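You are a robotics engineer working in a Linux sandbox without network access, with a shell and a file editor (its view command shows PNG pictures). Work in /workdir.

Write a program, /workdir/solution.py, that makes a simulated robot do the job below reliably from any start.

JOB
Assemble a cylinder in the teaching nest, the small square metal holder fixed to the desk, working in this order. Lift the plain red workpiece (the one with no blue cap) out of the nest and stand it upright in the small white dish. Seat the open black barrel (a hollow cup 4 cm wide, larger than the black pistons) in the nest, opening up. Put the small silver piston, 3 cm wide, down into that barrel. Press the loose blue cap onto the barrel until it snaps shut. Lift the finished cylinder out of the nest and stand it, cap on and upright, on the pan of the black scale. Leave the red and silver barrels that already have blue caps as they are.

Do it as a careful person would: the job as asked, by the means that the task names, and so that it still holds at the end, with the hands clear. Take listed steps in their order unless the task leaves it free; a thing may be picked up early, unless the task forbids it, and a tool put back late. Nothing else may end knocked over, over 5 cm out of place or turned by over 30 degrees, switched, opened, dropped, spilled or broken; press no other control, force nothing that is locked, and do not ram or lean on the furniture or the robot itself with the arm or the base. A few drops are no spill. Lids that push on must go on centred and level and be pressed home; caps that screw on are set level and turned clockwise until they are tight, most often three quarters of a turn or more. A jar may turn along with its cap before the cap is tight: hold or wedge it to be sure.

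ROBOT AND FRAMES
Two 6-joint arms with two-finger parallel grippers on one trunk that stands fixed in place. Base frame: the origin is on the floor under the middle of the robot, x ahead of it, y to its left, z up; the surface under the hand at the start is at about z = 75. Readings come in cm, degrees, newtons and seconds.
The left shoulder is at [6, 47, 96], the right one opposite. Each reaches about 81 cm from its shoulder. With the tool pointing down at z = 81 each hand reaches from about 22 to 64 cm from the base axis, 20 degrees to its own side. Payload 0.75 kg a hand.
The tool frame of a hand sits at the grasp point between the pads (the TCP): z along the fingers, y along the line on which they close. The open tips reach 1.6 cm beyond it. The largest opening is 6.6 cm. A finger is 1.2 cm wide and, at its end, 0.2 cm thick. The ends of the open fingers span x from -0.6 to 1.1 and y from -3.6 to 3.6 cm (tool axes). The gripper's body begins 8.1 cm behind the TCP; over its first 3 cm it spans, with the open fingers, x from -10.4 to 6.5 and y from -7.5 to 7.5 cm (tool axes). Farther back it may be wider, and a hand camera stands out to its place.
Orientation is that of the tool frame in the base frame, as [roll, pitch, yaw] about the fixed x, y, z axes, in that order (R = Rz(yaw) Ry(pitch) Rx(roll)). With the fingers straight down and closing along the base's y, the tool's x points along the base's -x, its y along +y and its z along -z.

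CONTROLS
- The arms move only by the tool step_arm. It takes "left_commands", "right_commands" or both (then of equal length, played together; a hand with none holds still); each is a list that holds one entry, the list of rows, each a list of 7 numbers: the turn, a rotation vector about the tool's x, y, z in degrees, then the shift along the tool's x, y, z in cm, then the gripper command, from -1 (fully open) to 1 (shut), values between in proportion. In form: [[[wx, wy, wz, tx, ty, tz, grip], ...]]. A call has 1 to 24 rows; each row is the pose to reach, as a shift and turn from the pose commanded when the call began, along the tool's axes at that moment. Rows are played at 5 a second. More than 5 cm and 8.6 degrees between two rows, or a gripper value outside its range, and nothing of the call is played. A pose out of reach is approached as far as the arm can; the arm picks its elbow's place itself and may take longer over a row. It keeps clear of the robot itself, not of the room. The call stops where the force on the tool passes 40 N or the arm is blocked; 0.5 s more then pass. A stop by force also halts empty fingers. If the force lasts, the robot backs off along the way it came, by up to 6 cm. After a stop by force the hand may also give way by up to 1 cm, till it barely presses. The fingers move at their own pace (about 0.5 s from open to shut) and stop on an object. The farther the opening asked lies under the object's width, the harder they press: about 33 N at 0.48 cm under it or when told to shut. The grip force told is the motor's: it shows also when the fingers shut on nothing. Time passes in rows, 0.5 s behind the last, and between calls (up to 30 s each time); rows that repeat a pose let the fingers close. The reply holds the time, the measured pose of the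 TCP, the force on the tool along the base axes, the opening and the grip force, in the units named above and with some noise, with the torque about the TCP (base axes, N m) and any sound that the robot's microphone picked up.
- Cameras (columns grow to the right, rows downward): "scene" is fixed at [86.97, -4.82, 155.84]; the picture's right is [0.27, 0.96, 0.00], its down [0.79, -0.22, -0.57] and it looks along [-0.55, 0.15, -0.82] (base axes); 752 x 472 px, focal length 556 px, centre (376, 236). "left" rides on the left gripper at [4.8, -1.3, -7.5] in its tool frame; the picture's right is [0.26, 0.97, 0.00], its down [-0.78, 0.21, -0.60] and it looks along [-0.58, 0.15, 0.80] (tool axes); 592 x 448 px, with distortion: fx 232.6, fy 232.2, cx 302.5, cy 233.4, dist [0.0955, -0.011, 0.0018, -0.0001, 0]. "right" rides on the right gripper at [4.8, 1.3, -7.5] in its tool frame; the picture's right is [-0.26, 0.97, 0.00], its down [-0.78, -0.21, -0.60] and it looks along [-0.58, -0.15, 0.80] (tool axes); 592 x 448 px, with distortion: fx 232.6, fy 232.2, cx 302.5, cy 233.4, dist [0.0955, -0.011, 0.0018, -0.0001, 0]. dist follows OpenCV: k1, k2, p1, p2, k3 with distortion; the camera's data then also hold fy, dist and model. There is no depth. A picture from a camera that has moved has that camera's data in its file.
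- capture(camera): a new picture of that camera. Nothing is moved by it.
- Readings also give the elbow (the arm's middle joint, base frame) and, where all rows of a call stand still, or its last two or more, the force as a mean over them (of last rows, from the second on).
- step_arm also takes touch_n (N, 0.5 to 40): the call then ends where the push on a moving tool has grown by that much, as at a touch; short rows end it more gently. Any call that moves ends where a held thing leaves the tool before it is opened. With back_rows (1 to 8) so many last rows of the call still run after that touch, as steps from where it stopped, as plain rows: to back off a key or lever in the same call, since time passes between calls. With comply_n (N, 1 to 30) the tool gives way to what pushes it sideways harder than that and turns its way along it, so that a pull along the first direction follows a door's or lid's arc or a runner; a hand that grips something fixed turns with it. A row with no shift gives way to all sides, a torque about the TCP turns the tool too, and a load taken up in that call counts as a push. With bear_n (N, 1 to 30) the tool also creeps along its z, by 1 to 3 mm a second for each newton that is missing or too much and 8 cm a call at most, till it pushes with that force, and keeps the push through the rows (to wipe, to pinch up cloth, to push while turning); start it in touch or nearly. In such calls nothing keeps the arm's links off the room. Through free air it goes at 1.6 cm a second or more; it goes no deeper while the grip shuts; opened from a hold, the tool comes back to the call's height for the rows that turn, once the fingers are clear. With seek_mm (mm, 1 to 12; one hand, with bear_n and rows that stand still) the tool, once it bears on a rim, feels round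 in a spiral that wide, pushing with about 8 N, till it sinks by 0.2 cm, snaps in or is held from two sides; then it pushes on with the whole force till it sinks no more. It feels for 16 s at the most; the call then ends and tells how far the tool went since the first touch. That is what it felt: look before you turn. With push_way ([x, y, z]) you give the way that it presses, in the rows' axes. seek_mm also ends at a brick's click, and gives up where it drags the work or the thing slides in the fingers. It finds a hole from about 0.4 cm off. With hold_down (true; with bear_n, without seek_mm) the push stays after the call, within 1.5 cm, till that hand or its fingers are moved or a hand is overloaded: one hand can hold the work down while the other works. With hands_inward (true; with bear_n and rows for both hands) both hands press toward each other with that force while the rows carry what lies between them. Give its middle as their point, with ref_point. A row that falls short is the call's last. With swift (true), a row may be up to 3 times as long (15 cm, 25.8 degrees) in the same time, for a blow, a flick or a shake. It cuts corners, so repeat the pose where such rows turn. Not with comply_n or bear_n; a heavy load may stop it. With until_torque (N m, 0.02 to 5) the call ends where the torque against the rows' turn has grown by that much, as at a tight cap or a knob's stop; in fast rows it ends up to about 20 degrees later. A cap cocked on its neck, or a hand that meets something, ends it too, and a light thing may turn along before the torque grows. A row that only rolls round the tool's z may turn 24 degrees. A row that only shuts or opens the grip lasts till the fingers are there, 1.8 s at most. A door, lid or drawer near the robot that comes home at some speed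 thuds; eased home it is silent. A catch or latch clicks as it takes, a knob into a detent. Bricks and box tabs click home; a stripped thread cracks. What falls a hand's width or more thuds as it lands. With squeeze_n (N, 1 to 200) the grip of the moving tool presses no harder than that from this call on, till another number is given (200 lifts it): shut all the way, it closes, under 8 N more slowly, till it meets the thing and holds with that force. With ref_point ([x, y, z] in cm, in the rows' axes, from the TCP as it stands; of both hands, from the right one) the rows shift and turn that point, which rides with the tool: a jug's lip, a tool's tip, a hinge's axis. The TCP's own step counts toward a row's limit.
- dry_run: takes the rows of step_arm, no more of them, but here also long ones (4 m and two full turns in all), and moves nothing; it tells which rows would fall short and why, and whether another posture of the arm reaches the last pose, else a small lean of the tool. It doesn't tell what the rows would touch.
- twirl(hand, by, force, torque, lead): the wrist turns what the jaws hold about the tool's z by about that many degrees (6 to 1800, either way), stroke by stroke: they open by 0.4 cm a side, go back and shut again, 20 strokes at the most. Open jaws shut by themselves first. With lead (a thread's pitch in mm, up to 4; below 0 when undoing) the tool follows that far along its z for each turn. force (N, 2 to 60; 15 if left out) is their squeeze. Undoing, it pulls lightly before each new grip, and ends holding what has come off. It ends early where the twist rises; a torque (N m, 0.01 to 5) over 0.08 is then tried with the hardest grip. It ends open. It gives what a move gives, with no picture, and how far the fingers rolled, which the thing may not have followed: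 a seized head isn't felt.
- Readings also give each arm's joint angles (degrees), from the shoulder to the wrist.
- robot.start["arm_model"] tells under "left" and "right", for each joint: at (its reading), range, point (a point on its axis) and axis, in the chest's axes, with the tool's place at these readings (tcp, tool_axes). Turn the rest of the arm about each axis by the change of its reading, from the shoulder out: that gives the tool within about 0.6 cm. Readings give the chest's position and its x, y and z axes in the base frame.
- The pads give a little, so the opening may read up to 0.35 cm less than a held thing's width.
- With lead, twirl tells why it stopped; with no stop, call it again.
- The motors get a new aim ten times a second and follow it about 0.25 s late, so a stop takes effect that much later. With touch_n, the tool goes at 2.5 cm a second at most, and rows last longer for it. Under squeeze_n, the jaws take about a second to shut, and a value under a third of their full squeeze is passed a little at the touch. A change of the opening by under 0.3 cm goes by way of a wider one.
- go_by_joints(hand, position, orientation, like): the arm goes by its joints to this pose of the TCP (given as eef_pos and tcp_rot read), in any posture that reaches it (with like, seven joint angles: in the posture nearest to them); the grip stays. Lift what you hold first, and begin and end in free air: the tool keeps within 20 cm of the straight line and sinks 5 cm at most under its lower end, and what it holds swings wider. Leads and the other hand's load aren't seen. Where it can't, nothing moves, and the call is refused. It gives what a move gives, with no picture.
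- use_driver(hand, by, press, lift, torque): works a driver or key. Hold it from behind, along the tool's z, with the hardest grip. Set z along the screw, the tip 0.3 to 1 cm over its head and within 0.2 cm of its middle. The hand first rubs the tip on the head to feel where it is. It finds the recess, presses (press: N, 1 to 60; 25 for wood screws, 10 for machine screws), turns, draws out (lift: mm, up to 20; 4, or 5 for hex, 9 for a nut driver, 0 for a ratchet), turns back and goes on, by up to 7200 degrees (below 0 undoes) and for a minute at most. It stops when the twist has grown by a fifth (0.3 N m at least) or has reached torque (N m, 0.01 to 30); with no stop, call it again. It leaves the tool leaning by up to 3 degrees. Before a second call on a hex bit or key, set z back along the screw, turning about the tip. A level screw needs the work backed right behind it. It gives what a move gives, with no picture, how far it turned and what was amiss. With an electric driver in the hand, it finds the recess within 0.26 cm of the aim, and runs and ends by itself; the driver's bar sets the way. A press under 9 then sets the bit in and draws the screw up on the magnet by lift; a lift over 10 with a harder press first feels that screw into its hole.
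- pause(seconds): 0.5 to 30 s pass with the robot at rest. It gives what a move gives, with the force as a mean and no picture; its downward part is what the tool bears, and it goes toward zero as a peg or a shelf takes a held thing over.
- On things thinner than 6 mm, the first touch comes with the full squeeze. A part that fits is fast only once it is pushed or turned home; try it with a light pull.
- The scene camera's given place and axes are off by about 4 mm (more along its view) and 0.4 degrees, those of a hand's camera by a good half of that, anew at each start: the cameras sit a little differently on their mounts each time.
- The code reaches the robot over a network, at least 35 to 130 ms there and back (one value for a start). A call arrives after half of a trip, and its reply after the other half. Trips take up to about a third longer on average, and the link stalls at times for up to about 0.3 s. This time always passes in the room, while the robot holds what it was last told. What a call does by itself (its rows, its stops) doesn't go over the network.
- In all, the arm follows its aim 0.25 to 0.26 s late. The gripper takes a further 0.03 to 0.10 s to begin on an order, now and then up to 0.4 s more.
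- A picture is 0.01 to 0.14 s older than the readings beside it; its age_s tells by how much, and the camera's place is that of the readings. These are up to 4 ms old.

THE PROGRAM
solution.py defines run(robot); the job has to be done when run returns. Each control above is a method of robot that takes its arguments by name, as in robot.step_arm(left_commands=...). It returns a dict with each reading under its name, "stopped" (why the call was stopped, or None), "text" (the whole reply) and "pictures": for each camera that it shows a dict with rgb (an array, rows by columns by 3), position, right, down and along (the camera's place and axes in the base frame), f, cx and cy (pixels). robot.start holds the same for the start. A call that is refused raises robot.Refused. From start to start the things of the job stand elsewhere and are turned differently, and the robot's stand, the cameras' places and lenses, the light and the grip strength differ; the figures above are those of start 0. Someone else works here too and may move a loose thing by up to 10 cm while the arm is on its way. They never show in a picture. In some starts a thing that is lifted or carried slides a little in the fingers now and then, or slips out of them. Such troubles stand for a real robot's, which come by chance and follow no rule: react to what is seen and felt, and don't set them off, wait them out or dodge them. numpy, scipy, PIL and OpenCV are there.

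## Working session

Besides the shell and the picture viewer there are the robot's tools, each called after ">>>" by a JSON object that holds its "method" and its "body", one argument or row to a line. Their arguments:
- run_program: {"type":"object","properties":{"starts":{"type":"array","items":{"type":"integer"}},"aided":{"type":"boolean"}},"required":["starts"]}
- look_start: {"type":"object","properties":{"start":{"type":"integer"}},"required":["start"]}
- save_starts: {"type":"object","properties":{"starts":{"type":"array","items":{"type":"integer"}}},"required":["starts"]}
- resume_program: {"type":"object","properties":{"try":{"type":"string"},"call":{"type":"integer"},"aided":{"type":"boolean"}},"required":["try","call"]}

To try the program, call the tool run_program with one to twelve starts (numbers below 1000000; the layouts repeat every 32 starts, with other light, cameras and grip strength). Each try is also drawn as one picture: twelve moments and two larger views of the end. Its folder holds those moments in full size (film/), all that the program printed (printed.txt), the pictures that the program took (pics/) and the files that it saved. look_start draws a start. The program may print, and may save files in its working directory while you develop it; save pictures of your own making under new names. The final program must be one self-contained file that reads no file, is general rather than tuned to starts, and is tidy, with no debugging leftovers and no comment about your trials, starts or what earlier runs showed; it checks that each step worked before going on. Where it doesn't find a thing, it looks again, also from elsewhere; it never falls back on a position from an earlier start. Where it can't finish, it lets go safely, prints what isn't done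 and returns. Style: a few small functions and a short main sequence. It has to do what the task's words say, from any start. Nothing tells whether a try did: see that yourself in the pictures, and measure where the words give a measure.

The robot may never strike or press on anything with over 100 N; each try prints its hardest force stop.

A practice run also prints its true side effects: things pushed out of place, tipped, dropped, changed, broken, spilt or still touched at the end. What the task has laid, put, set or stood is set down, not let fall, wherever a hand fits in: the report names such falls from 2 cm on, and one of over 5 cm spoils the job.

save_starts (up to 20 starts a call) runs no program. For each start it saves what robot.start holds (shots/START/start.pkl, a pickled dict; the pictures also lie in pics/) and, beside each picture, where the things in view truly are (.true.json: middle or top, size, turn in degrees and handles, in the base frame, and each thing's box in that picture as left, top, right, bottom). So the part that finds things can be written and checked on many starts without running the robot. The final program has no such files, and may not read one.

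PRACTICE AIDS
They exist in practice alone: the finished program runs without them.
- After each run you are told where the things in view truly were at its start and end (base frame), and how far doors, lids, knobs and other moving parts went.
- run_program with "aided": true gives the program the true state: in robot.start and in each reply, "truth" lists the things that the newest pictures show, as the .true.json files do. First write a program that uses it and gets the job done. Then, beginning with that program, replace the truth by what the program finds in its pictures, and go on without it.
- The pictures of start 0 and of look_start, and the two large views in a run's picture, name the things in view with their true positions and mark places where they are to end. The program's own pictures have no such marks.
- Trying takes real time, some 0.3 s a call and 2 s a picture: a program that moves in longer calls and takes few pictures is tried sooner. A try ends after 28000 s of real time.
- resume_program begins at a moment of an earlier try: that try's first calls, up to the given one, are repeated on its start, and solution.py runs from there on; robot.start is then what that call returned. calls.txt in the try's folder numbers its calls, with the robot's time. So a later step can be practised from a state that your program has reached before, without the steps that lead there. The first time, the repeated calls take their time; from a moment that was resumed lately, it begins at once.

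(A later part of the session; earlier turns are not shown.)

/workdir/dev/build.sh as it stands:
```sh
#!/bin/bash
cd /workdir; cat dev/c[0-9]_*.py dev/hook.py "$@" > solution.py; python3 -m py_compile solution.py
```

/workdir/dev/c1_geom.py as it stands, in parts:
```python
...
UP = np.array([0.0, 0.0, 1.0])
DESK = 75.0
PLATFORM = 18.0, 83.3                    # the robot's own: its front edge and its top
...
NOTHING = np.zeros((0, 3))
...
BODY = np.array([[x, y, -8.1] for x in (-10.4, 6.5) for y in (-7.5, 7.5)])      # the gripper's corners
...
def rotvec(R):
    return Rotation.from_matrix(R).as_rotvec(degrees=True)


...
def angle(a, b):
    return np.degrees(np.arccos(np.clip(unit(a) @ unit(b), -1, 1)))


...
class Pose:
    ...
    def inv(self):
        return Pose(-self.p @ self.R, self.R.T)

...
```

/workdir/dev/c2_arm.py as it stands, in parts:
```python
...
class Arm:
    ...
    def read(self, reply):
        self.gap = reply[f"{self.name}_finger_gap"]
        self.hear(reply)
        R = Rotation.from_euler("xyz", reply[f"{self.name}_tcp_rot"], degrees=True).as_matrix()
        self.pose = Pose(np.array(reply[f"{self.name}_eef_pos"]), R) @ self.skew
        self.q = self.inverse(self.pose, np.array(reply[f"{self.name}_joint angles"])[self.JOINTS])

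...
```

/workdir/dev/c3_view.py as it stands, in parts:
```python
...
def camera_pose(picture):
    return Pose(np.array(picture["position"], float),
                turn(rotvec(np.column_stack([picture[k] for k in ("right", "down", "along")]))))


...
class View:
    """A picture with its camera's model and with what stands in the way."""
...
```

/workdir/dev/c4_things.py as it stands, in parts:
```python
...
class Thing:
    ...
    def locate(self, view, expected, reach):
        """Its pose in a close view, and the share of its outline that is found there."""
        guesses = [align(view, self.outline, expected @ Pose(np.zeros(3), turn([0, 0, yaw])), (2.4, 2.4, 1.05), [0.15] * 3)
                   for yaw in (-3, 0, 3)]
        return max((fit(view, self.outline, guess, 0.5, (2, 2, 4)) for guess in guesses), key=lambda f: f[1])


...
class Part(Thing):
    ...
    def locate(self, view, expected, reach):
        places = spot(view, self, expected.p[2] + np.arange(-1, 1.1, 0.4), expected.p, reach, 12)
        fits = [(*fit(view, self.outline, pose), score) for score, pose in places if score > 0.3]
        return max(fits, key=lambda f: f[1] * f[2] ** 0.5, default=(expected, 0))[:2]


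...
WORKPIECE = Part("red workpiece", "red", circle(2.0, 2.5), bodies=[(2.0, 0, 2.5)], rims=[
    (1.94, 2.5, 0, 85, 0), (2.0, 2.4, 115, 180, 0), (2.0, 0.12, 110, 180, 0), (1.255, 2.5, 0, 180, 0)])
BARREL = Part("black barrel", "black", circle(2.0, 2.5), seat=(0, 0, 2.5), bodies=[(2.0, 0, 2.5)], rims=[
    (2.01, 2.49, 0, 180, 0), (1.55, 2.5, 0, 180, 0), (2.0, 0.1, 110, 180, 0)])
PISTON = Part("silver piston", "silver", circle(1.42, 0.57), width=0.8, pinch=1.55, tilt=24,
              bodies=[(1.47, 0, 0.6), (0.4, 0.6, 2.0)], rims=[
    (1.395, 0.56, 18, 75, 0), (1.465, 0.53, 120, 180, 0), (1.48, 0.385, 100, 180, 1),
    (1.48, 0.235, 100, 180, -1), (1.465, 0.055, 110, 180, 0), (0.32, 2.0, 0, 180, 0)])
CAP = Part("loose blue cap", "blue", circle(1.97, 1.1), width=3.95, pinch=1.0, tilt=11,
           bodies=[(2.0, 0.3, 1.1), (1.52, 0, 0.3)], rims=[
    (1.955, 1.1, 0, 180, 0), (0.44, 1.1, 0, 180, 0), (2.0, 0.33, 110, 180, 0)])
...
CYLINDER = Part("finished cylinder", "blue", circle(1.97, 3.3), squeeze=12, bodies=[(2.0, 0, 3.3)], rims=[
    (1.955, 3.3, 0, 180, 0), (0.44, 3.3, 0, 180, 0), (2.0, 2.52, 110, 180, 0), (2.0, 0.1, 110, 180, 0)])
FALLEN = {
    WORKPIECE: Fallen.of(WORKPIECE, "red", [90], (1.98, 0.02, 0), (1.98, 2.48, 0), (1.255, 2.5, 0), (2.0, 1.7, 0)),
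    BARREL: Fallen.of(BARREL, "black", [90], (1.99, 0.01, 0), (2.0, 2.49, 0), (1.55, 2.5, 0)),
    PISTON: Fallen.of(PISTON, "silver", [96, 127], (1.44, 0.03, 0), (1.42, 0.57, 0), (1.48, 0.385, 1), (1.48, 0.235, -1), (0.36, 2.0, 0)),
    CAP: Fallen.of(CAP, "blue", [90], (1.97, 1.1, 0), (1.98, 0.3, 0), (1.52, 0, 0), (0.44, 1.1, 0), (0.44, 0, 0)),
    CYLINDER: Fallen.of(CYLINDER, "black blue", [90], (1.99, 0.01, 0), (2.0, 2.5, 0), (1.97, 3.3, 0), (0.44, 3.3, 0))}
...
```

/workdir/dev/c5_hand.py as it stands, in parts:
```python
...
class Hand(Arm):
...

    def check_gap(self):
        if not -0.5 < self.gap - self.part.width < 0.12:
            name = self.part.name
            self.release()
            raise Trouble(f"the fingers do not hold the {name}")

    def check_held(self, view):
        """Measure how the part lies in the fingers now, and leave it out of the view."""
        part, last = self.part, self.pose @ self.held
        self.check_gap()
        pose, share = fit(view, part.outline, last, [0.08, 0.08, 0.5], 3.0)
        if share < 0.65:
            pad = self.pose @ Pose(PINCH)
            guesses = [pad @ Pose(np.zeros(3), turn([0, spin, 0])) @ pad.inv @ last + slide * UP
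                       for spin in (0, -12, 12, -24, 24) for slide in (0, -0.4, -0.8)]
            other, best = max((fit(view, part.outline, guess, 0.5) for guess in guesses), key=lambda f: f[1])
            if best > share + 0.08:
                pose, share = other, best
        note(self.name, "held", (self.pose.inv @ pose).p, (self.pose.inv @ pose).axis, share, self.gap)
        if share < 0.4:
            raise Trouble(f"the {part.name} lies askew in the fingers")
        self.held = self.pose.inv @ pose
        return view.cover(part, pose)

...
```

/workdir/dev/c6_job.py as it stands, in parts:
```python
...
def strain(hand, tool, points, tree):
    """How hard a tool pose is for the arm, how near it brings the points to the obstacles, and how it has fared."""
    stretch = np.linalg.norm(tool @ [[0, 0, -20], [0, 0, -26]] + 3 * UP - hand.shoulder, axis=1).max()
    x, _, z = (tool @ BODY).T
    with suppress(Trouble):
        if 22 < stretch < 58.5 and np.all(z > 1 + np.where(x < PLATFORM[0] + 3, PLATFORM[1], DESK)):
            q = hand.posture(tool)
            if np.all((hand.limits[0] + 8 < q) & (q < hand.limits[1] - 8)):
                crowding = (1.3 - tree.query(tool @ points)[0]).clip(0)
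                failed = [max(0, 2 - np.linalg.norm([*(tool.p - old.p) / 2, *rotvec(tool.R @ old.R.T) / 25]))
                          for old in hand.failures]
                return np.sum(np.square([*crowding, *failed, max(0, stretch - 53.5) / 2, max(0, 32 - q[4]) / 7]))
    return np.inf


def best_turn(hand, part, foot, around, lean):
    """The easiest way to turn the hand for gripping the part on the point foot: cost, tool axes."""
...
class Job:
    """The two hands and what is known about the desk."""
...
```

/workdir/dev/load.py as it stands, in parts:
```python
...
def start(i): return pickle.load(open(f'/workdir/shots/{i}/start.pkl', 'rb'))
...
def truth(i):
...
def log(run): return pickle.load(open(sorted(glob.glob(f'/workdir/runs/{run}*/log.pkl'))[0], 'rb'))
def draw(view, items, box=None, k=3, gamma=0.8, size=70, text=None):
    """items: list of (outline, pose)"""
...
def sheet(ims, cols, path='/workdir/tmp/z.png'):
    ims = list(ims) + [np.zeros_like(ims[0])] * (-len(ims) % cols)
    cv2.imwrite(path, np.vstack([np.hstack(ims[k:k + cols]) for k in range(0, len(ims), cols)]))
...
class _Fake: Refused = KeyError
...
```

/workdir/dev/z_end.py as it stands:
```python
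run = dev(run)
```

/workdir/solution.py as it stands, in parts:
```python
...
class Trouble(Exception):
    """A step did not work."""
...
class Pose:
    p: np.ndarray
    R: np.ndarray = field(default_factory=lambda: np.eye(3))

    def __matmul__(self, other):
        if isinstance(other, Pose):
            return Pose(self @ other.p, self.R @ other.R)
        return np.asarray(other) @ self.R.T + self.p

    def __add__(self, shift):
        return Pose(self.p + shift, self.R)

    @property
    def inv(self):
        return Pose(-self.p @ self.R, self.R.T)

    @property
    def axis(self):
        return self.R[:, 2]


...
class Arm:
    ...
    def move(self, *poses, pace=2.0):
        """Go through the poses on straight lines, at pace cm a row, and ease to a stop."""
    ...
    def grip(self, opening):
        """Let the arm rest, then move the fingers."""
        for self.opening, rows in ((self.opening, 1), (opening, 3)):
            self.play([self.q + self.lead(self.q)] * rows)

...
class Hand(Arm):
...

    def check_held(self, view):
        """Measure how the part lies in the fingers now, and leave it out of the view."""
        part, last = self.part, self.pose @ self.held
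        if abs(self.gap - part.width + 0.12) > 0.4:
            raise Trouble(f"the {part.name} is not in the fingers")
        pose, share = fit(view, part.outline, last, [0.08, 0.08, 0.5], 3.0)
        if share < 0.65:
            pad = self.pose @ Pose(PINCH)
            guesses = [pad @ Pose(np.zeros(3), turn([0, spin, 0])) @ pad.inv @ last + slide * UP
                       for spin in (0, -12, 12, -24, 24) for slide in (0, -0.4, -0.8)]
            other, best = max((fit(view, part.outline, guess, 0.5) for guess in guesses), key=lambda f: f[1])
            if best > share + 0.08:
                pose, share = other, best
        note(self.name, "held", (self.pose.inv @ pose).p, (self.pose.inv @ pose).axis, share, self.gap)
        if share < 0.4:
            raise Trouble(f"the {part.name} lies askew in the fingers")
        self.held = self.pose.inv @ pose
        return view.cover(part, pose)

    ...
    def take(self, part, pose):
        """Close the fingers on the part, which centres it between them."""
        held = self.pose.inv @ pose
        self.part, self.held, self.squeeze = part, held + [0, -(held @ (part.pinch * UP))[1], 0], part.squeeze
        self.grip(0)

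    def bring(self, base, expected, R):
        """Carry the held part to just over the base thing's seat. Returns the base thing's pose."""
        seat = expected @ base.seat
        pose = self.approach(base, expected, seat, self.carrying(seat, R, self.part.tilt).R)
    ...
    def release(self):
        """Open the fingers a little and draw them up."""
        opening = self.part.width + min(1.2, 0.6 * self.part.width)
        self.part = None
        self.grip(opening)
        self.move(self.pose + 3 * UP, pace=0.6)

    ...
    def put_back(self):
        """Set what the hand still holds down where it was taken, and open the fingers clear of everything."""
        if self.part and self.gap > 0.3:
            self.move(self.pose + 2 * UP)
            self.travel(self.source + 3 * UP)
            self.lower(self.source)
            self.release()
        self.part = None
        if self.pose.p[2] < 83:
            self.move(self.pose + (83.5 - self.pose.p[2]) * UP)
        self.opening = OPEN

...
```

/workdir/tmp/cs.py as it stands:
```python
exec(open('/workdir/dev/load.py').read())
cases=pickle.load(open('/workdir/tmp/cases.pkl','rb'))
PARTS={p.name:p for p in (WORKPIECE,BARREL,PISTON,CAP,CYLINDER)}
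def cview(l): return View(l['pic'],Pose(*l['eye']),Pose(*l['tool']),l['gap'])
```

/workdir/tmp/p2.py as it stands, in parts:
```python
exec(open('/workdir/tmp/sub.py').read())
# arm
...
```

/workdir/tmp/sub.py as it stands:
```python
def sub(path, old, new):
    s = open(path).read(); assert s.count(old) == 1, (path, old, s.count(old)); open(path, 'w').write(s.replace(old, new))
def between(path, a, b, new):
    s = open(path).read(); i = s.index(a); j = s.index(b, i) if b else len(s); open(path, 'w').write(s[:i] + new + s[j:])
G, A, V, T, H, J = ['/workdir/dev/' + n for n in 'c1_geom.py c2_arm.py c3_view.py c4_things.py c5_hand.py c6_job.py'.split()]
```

```bash
cd /workdir && cat > tmp/p3.py <<'EOF'
exec(open('/workdir/tmp/sub.py').read())
sub(J, """    x, _, z = (tool @ BODY).T
    with suppress(Trouble):
        if 22 < stretch < 58.5 and np.all(z > 1 + np.where(x < PLATFORM[0] + 3, PLATFORM[1], DESK)):
""", """    x, _, z = (tool @ BODY).T
    floor = np.where((x < PLATFORM[0] + 3) & (BODY[:, 0] < 0), PLATFORM[1], DESK)
    with suppress(Trouble):
        if 22 < stretch < 58.5 and np.all(z > floor + 1):
""")
EOF
python3 tmp/p3.py && python3 tmp/g2.py > tmp/plans_new.txt; diff tmp/plans_old.txt tmp/plans_new.txt | grep "^>"; cat tmp/d3.py; python3 - <<'EOF'
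exec(open('dev/load.py').read())
for i in range(20):
    T=truth(i); print(i,T.get('white weighing dish',{}).get('centre'),T['teaching nest on the desk top']['top'][:2],end=' | ')
EOF
```

```text
> 11 l(34,0)(34,-45) r(22,0)(22,0) r(40,15)(16,0) r(34,-15)(23,0) l(28,0)(28,-15)
exec(open('tmp/cs.py').read())
from multiprocessing import Pool
cv2.setNumThreads(1)
def one(a):
    k,j=a; c=cases[k]; v=cview(c['looks'][j]); m=FALLEN[PARTS[c['part']]]
    mid=np.r_[c['true']['centre'][:2]+np.random.default_rng(k).uniform(-1.2,1.2,2),76.5]; t=time.time()
    pose,share=m.locate(v,Pose(mid),2.7)
    return pose.p,pose.R,share,time.time()-t
jobs=[(k,j) for k,c in enumerate(cases) for j in (0,2) if len(sys.argv)<2 or sys.argv[1] in c['part']]
with Pool(2) as P: res=P.map(one,jobs,1)
ims=[]
for (k,j),(p,R,share,t) in zip(jobs,res):
    c=cases[k]; m=FALLEN[PARTS[c['part']]]; tilt=angle(R[:,2],UP); err=p+R[:,2]*0.7*('pis' in c['part'])-c['true']['centre']
    ok=abs(tilt-c['true']['tilt'])<14 and np.linalg.norm(err)<2.2
    if not ok or share<0.55 or abs(err[2])>0.7:
        print(k,j,c['part'][-9:],c['true']['tilt'],'-> %.0f share %.2f'%(tilt,share),err,'' if ok else 'BAD')
        ims.append(draw(cview(c['looks'][j]),[(m.outline,Pose(p,R))],k=2,text=f"{k},{j} {c['true']['tilt']} {tilt:.0f}"))
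print(np.mean([r[3] for r in res])); sheet(ims[:30],6)
0 [38.7, 11.0, 75.6] [48.5, 3.5] | 1 [38.4, 1.1, 75.6] [48.5, -6.5] | 2 [29.4, 10.7, 75.6] [48.5, -6.5] | 3 [28.7, 1.5, 75.6] [48.5, -6.5] | 4 [39.0, 24.8, 75.6] [48.5, 3.5] | 5 [32.9, 2.2, 75.6] [48.5, -1.5] | 6 [45.3, -6.7, 75.6] [53.5, -6.5] | 7 [31.3, 8.0, 75.6] [48.5, -1.5] | 8 [40.0, 7.6, 75.6] [48.5, -6.5] | 9 [29.6, 6.7, 75.6] [43.5, -1.5] | 10 [34.9, 16.6, 75.6] [48.5, -6.5] | 11 [38.8, 13.4, 75.6] [48.5, -1.5] | 12 [23.1, 1.2, 75.6] [43.5, -1.5] | 13 [28.5, 2.6, 75.6] [48.5, -1.5] | 14 [38.8, 0.7, 75.6] [53.5, -6.5] | 15 [32.3, 17.1, 75.6] [43.5, -1.5] | 16 [34.6, 16.2, 75.6] [48.5, -6.5] | 17 [26.2, 11.9, 75.6] [48.5, -1.5] | 18 [35.5, 19.2, 75.6] [48.5, -1.5] | 19 [27.3, 15.0, 75.6] [43.5, 3.5] | 
```

```bash
cd /workdir && cat > tmp/g3.py <<'EOF'
exec(open('dev/load.py').read())
from multiprocessing import Pool
r=_Fake(); r.start=start(0); job=Job(r)
def cost(part,a,b):
    options=[(sum(best_turn(h,part,np.array(s,float),NOTHING,l-t)[0] for s,t in ((a,0),(b,part.tilt))),h.name[0],l) for h in job.hands for l in range(4,60,6)]
    c,h,l=min(options); return f'{h}{l}:{c:.0f}'
def one(N):
    N=np.array([*N,78.8]); d=lambda x,y,z:np.r_[N[:2]+[x,y],z]; n=d(-.4,0,78.8); rim=d(-.4,0,81.3)
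    return f'{N[:2]} piston {cost(PISTON,d(11.2,-2,75.4),rim)} cap {cost(CAP,d(16.5,-17.5,75),rim)} cyl {cost(CYLINDER,n,d(8.5,19.5,76.8))} barrel '+' '.join(cost(BARREL,(*b,75),n) for b in ((60,-11),(70,-12),(72,-26),(76,-22)))+' dish '+' '.join(cost(WORKPIECE,n,(*b,75.2)) for b in ((22,-5),(22,10),(22,25),(30,30),(40,32),(30,-15)))
with Pool(2) as P:
    for s in P.imap(one,[(x,y) for x in (43.5,48.5,53.5) for y in (-6.5,-1.5,3.5)]): print(s,flush=True)
EOF
time python3 tmp/g3.py
```

```text
[43.5 -6.5] piston r28:2 cap r22:1 cyl l34:3 barrel r28:3 l4:inf r40:7 l4:inf dish r10:0 r16:1 l34:4 l34:3 l34:4 r10:0
[43.5 -1.5] piston r40:4 cap r28:2 cyl l22:1 barrel r28:3 l4:inf r40:6 l4:inf dish r16:1 r16:1 l22:3 l22:3 l22:3 r16:1
[43.5  3.5] piston l34:3 cap r34:4 cyl l16:1 barrel r28:3 l4:inf r40:6 l4:inf dish l16:1 l10:1 l16:3 l10:2 l10:1 r28:3
[48.5 -6.5] piston r40:4 cap r28:1 cyl l40:5 barrel r28:3 l4:inf r40:6 l4:inf dish r16:1 r16:1 l40:6 l40:5 l40:5 r16:1
[48.5 -1.5] piston r46:7 cap r34:3 cyl l28:2 barrel r28:3 l4:inf r40:6 l4:inf dish r22:2 r22:2 l28:4 l34:3 l34:4 r22:3
[48.5  3.5] piston l46:6 cap r46:6 cyl l22:1 barrel r34:3 l4:inf r40:7 l4:inf dish l22:1 l22:2 l22:3 l22:3 l22:3 l34:4
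[53.5 -6.5] piston r46:7 cap r40:5 cyl l46:8 barrel r28:3 l4:inf r40:6 l4:inf dish r22:2 r22:2 l46:10 l46:10 l46:8 r22:3
[53.5 -1.5] piston l4:inf cap r46:7 cyl l40:5 barrel r34:3 l4:inf r40:7 l4:inf dish r34:4 r34:3 l40:6 l40:5 l40:5 r34:4
[53.5  3.5] piston l4:inf cap l4:inf cyl l28:2 barrel r40:6 l4:inf r40:8 l4:inf dish l28:3 l28:3 l28:4 l34:3 l28:4 l34:3
real	0m50.595s
user	1m31.522s
sys	0m0.200s
```

```bash
cd /workdir && cat > tmp/p4.py <<'EOF'
exec(open('/workdir/tmp/sub.py').read())
between(J, "            if np.all((hand.limits[0] + 8 < q)", "    return np.inf", """            if (margin := min(*(q - hand.limits[0]), *(hand.limits[1] - q))) > 3:
                crowding = 1.3 - tree.query(tool @ points)[0]
                failed = [2 - np.linalg.norm([*(tool.p - old.p) / 2, *rotvec(tool.R @ old.R.T) / 25]) for old in hand.failures]
                return np.sum(np.clip([*crowding, *failed, (stretch - 53.5) / 2, (32 - q[4]) / 7, 8 - margin], 0, None) ** 2)
""")
EOF
python3 tmp/p4.py && python3 tmp/g3.py | cut -c1-100; python3 tmp/g2.py > tmp/plans_new.txt; diff tmp/plans_old.txt tmp/plans_new.txt | grep "^>"
cat > tmp/d10.py <<'EOF'
exec(open('tmp/cs.py').read())
from multiprocessing import Pool
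cv2.setNumThreads(1)
def hview(L,i):
    e=L[i]; name=e['kw']['camera']; pic=e['r']['pictures'][name]; s=L[0]['r']
    mount=Pose(np.array(s[name+'_eef_pos']),Rotation.from_euler('xyz',s[name+'_tcp_rot'],degrees=True).as_matrix()).inv@camera_pose(s['pictures'][name])
    st=L[i-1]['state']['hands'][name=='right']; tool=camera_pose(pic)@mount.inv@Pose(*st['skew'])
    return View(pic,tool@Pose(*st['eye']),tool,6.6)
def one(a):
    run,i,part,pt=a; v=hview(log(run),i); m=FALLEN[globals()[part]]; t=time.time()
    pose,share=m.locate(v,Pose(np.array([*pt,76.7])),3.3)
    print(run,i,pose.p,round(angle(pose.axis,UP)),round(share,2),round(time.time()-t),flush=True)
    return draw(v,[(m.outline,pose)],k=2,text=f'{angle(pose.axis,UP):.0f} {share:.2f}')
if __name__=='__main__':
  with Pool(2) as P: sheet(P.map(one,[('027_start4',107,'BARREL',(55.5,-9.25)),('027_start4',115,'BARREL',(55.5,-9.25)),('027_start5',480,'CYLINDER',(54,10)),('027_start5',490,'CYLINDER',(55.5,6.5)),('027_start11',216,'PISTON',(56,-.25)),('027_start2',54,'WORKPIECE',(25.75,14)),('027_start1',167,'BARREL',(55.5,-11.25)),('027_start9',106,'BARREL',(56.75,-10))],1),4)
EOF
python3 tmp/d10.py
```

```text
[43.5 -6.5] piston r28:2 cap r22:1 cyl l34:3 barrel r28:3 r52:24 r40:7 l4:inf dish r10:0 r16:1 l34:4
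[43.5 -1.5] piston r40:4 cap r28:2 cyl l22:1 barrel r28:3 r52:24 r40:6 l4:inf dish r16:1 r16:1 l22:3
[43.5  3.5] piston l34:3 cap r34:4 cyl l16:1 barrel r28:3 r52:24 r40:6 l4:inf dish l16:1 l10:1 l16:3
[48.5 -6.5] piston r40:4 cap r28:1 cyl l40:5 barrel r28:3 r52:24 r40:6 l4:inf dish r16:1 r16:1 l40:6
[48.5 -1.5] piston r52:6 cap r34:3 cyl l28:2 barrel r28:3 r52:24 r40:6 l4:inf dish r22:2 r22:2 l28:4
[48.5  3.5] piston l46:6 cap r46:6 cyl l22:1 barrel r34:3 r52:24 r40:7 l4:inf dish l22:1 l22:2 l22:3
[53.5 -6.5] piston r46:7 cap r40:5 cyl l46:8 barrel r28:3 r52:24 r40:6 l4:inf dish r22:2 r22:2 l46:1
[53.5 -1.5] piston r52:25 cap r46:7 cyl l40:5 barrel r34:3 r52:24 r40:7 l4:inf dish r34:4 r34:3 l40:
[53.5  3.5] piston l58:48 cap r52:21 cyl l28:2 barrel r40:6 r52:25 r40:8 l4:inf dish l28:3 l28:3 l28
> 4 l(22,0)(22,-45) r(34,30)(34,0) l(52,-15)(28,0) r(46,30)(35,0) l(22,0)(22,0)
> 6 r(22,0)(22,0) r(28,0)(28,0) r(40,15)(16,0) r(40,-15)(29,0) l(46,15)(46,-30)
> 11 l(34,0)(34,-45) r(22,0)(22,0) r(46,30)(22,0) r(34,-15)(23,0) l(28,0)(28,-15)
> 13 r(22,0)(22,-15) r(22,0)(22,0) r(52,30)(28,0) r(34,-15)(23,0) l(34,0)(34,-30)
> 14 r(22,0)(22,0) r(22,0)(22,0) r(40,15)(16,0) r(34,0)(23,0) l(46,15)(46,30)
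> 18 l(28,0)(28,-45) r(22,-30)(22,0) r(46,30)(22,0) r(34,15)(23,0) l(28,0)(28,-15)
027_start4 115 [55.03 -7.41 77.04] 30 0.87 22
027_start4 107 [55.07 -7.37 77.02] 31 0.84 24
027_start5 490 [54.99  7.17 77.4 ] 33 0.71 19
027_start5 480 [54.88  7.11 77.42] 33 0.73 22
027_start2 54 [28.72 12.29 77.18] 90 0.66 20
027_start11 216 [56.26  1.34 75.91] 119 0.47 27
027_start1 167 [ 54.83 -10.31  76.65] 152 0.84 25
027_start9 106 [56.6  -8.83 76.87] 9 0.81 24
```

View /workdir/tmp/z.png

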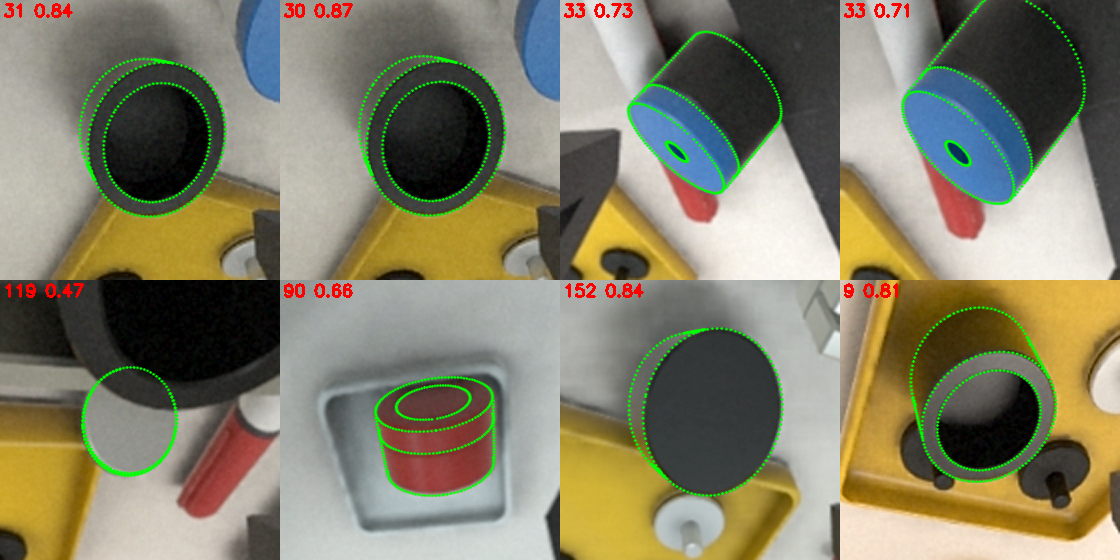

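```bash
cd /workdir && cat > tmp/p5.py <<'EOF'
exec(open('/workdir/tmp/sub.py').read())
between(H, "    def check_gap(self):", "    def check_held(self, view):", "")
sub(H, """        self.check_gap()
        pose, share""", """        if not self.holding:
            raise Trouble(f"the {part.name} is not in the fingers")
        pose, share""")
sub(H, """        self.grip(0)
        self.check_gap()
""", """        self.grip(0)
        if not self.holding:
            self.release()
            raise Trouble(f"the fingers have not closed on the {part.name}")
""")
sub(H, """    @property
    def snapped(self):""", """    @property
    def holding(self):
        return -0.5 < self.gap - self.part.width < 0.12

    @property
    def snapped(self):""")
sub(H, """        if self.part and self.gap > 0.3:
            self.move(self.pose + 2 * UP)
""", """        if self.part:
            self.move(self.pose + 2 * UP)
        if self.part and self.gap > 0.3:
""")
EOF
python3 tmp/p5.py && dev/build.sh dev/z_end.py && python3 -m pyflakes solution.py 2>&1 | head
```

```text
python3.13: No module named pyflakes
```

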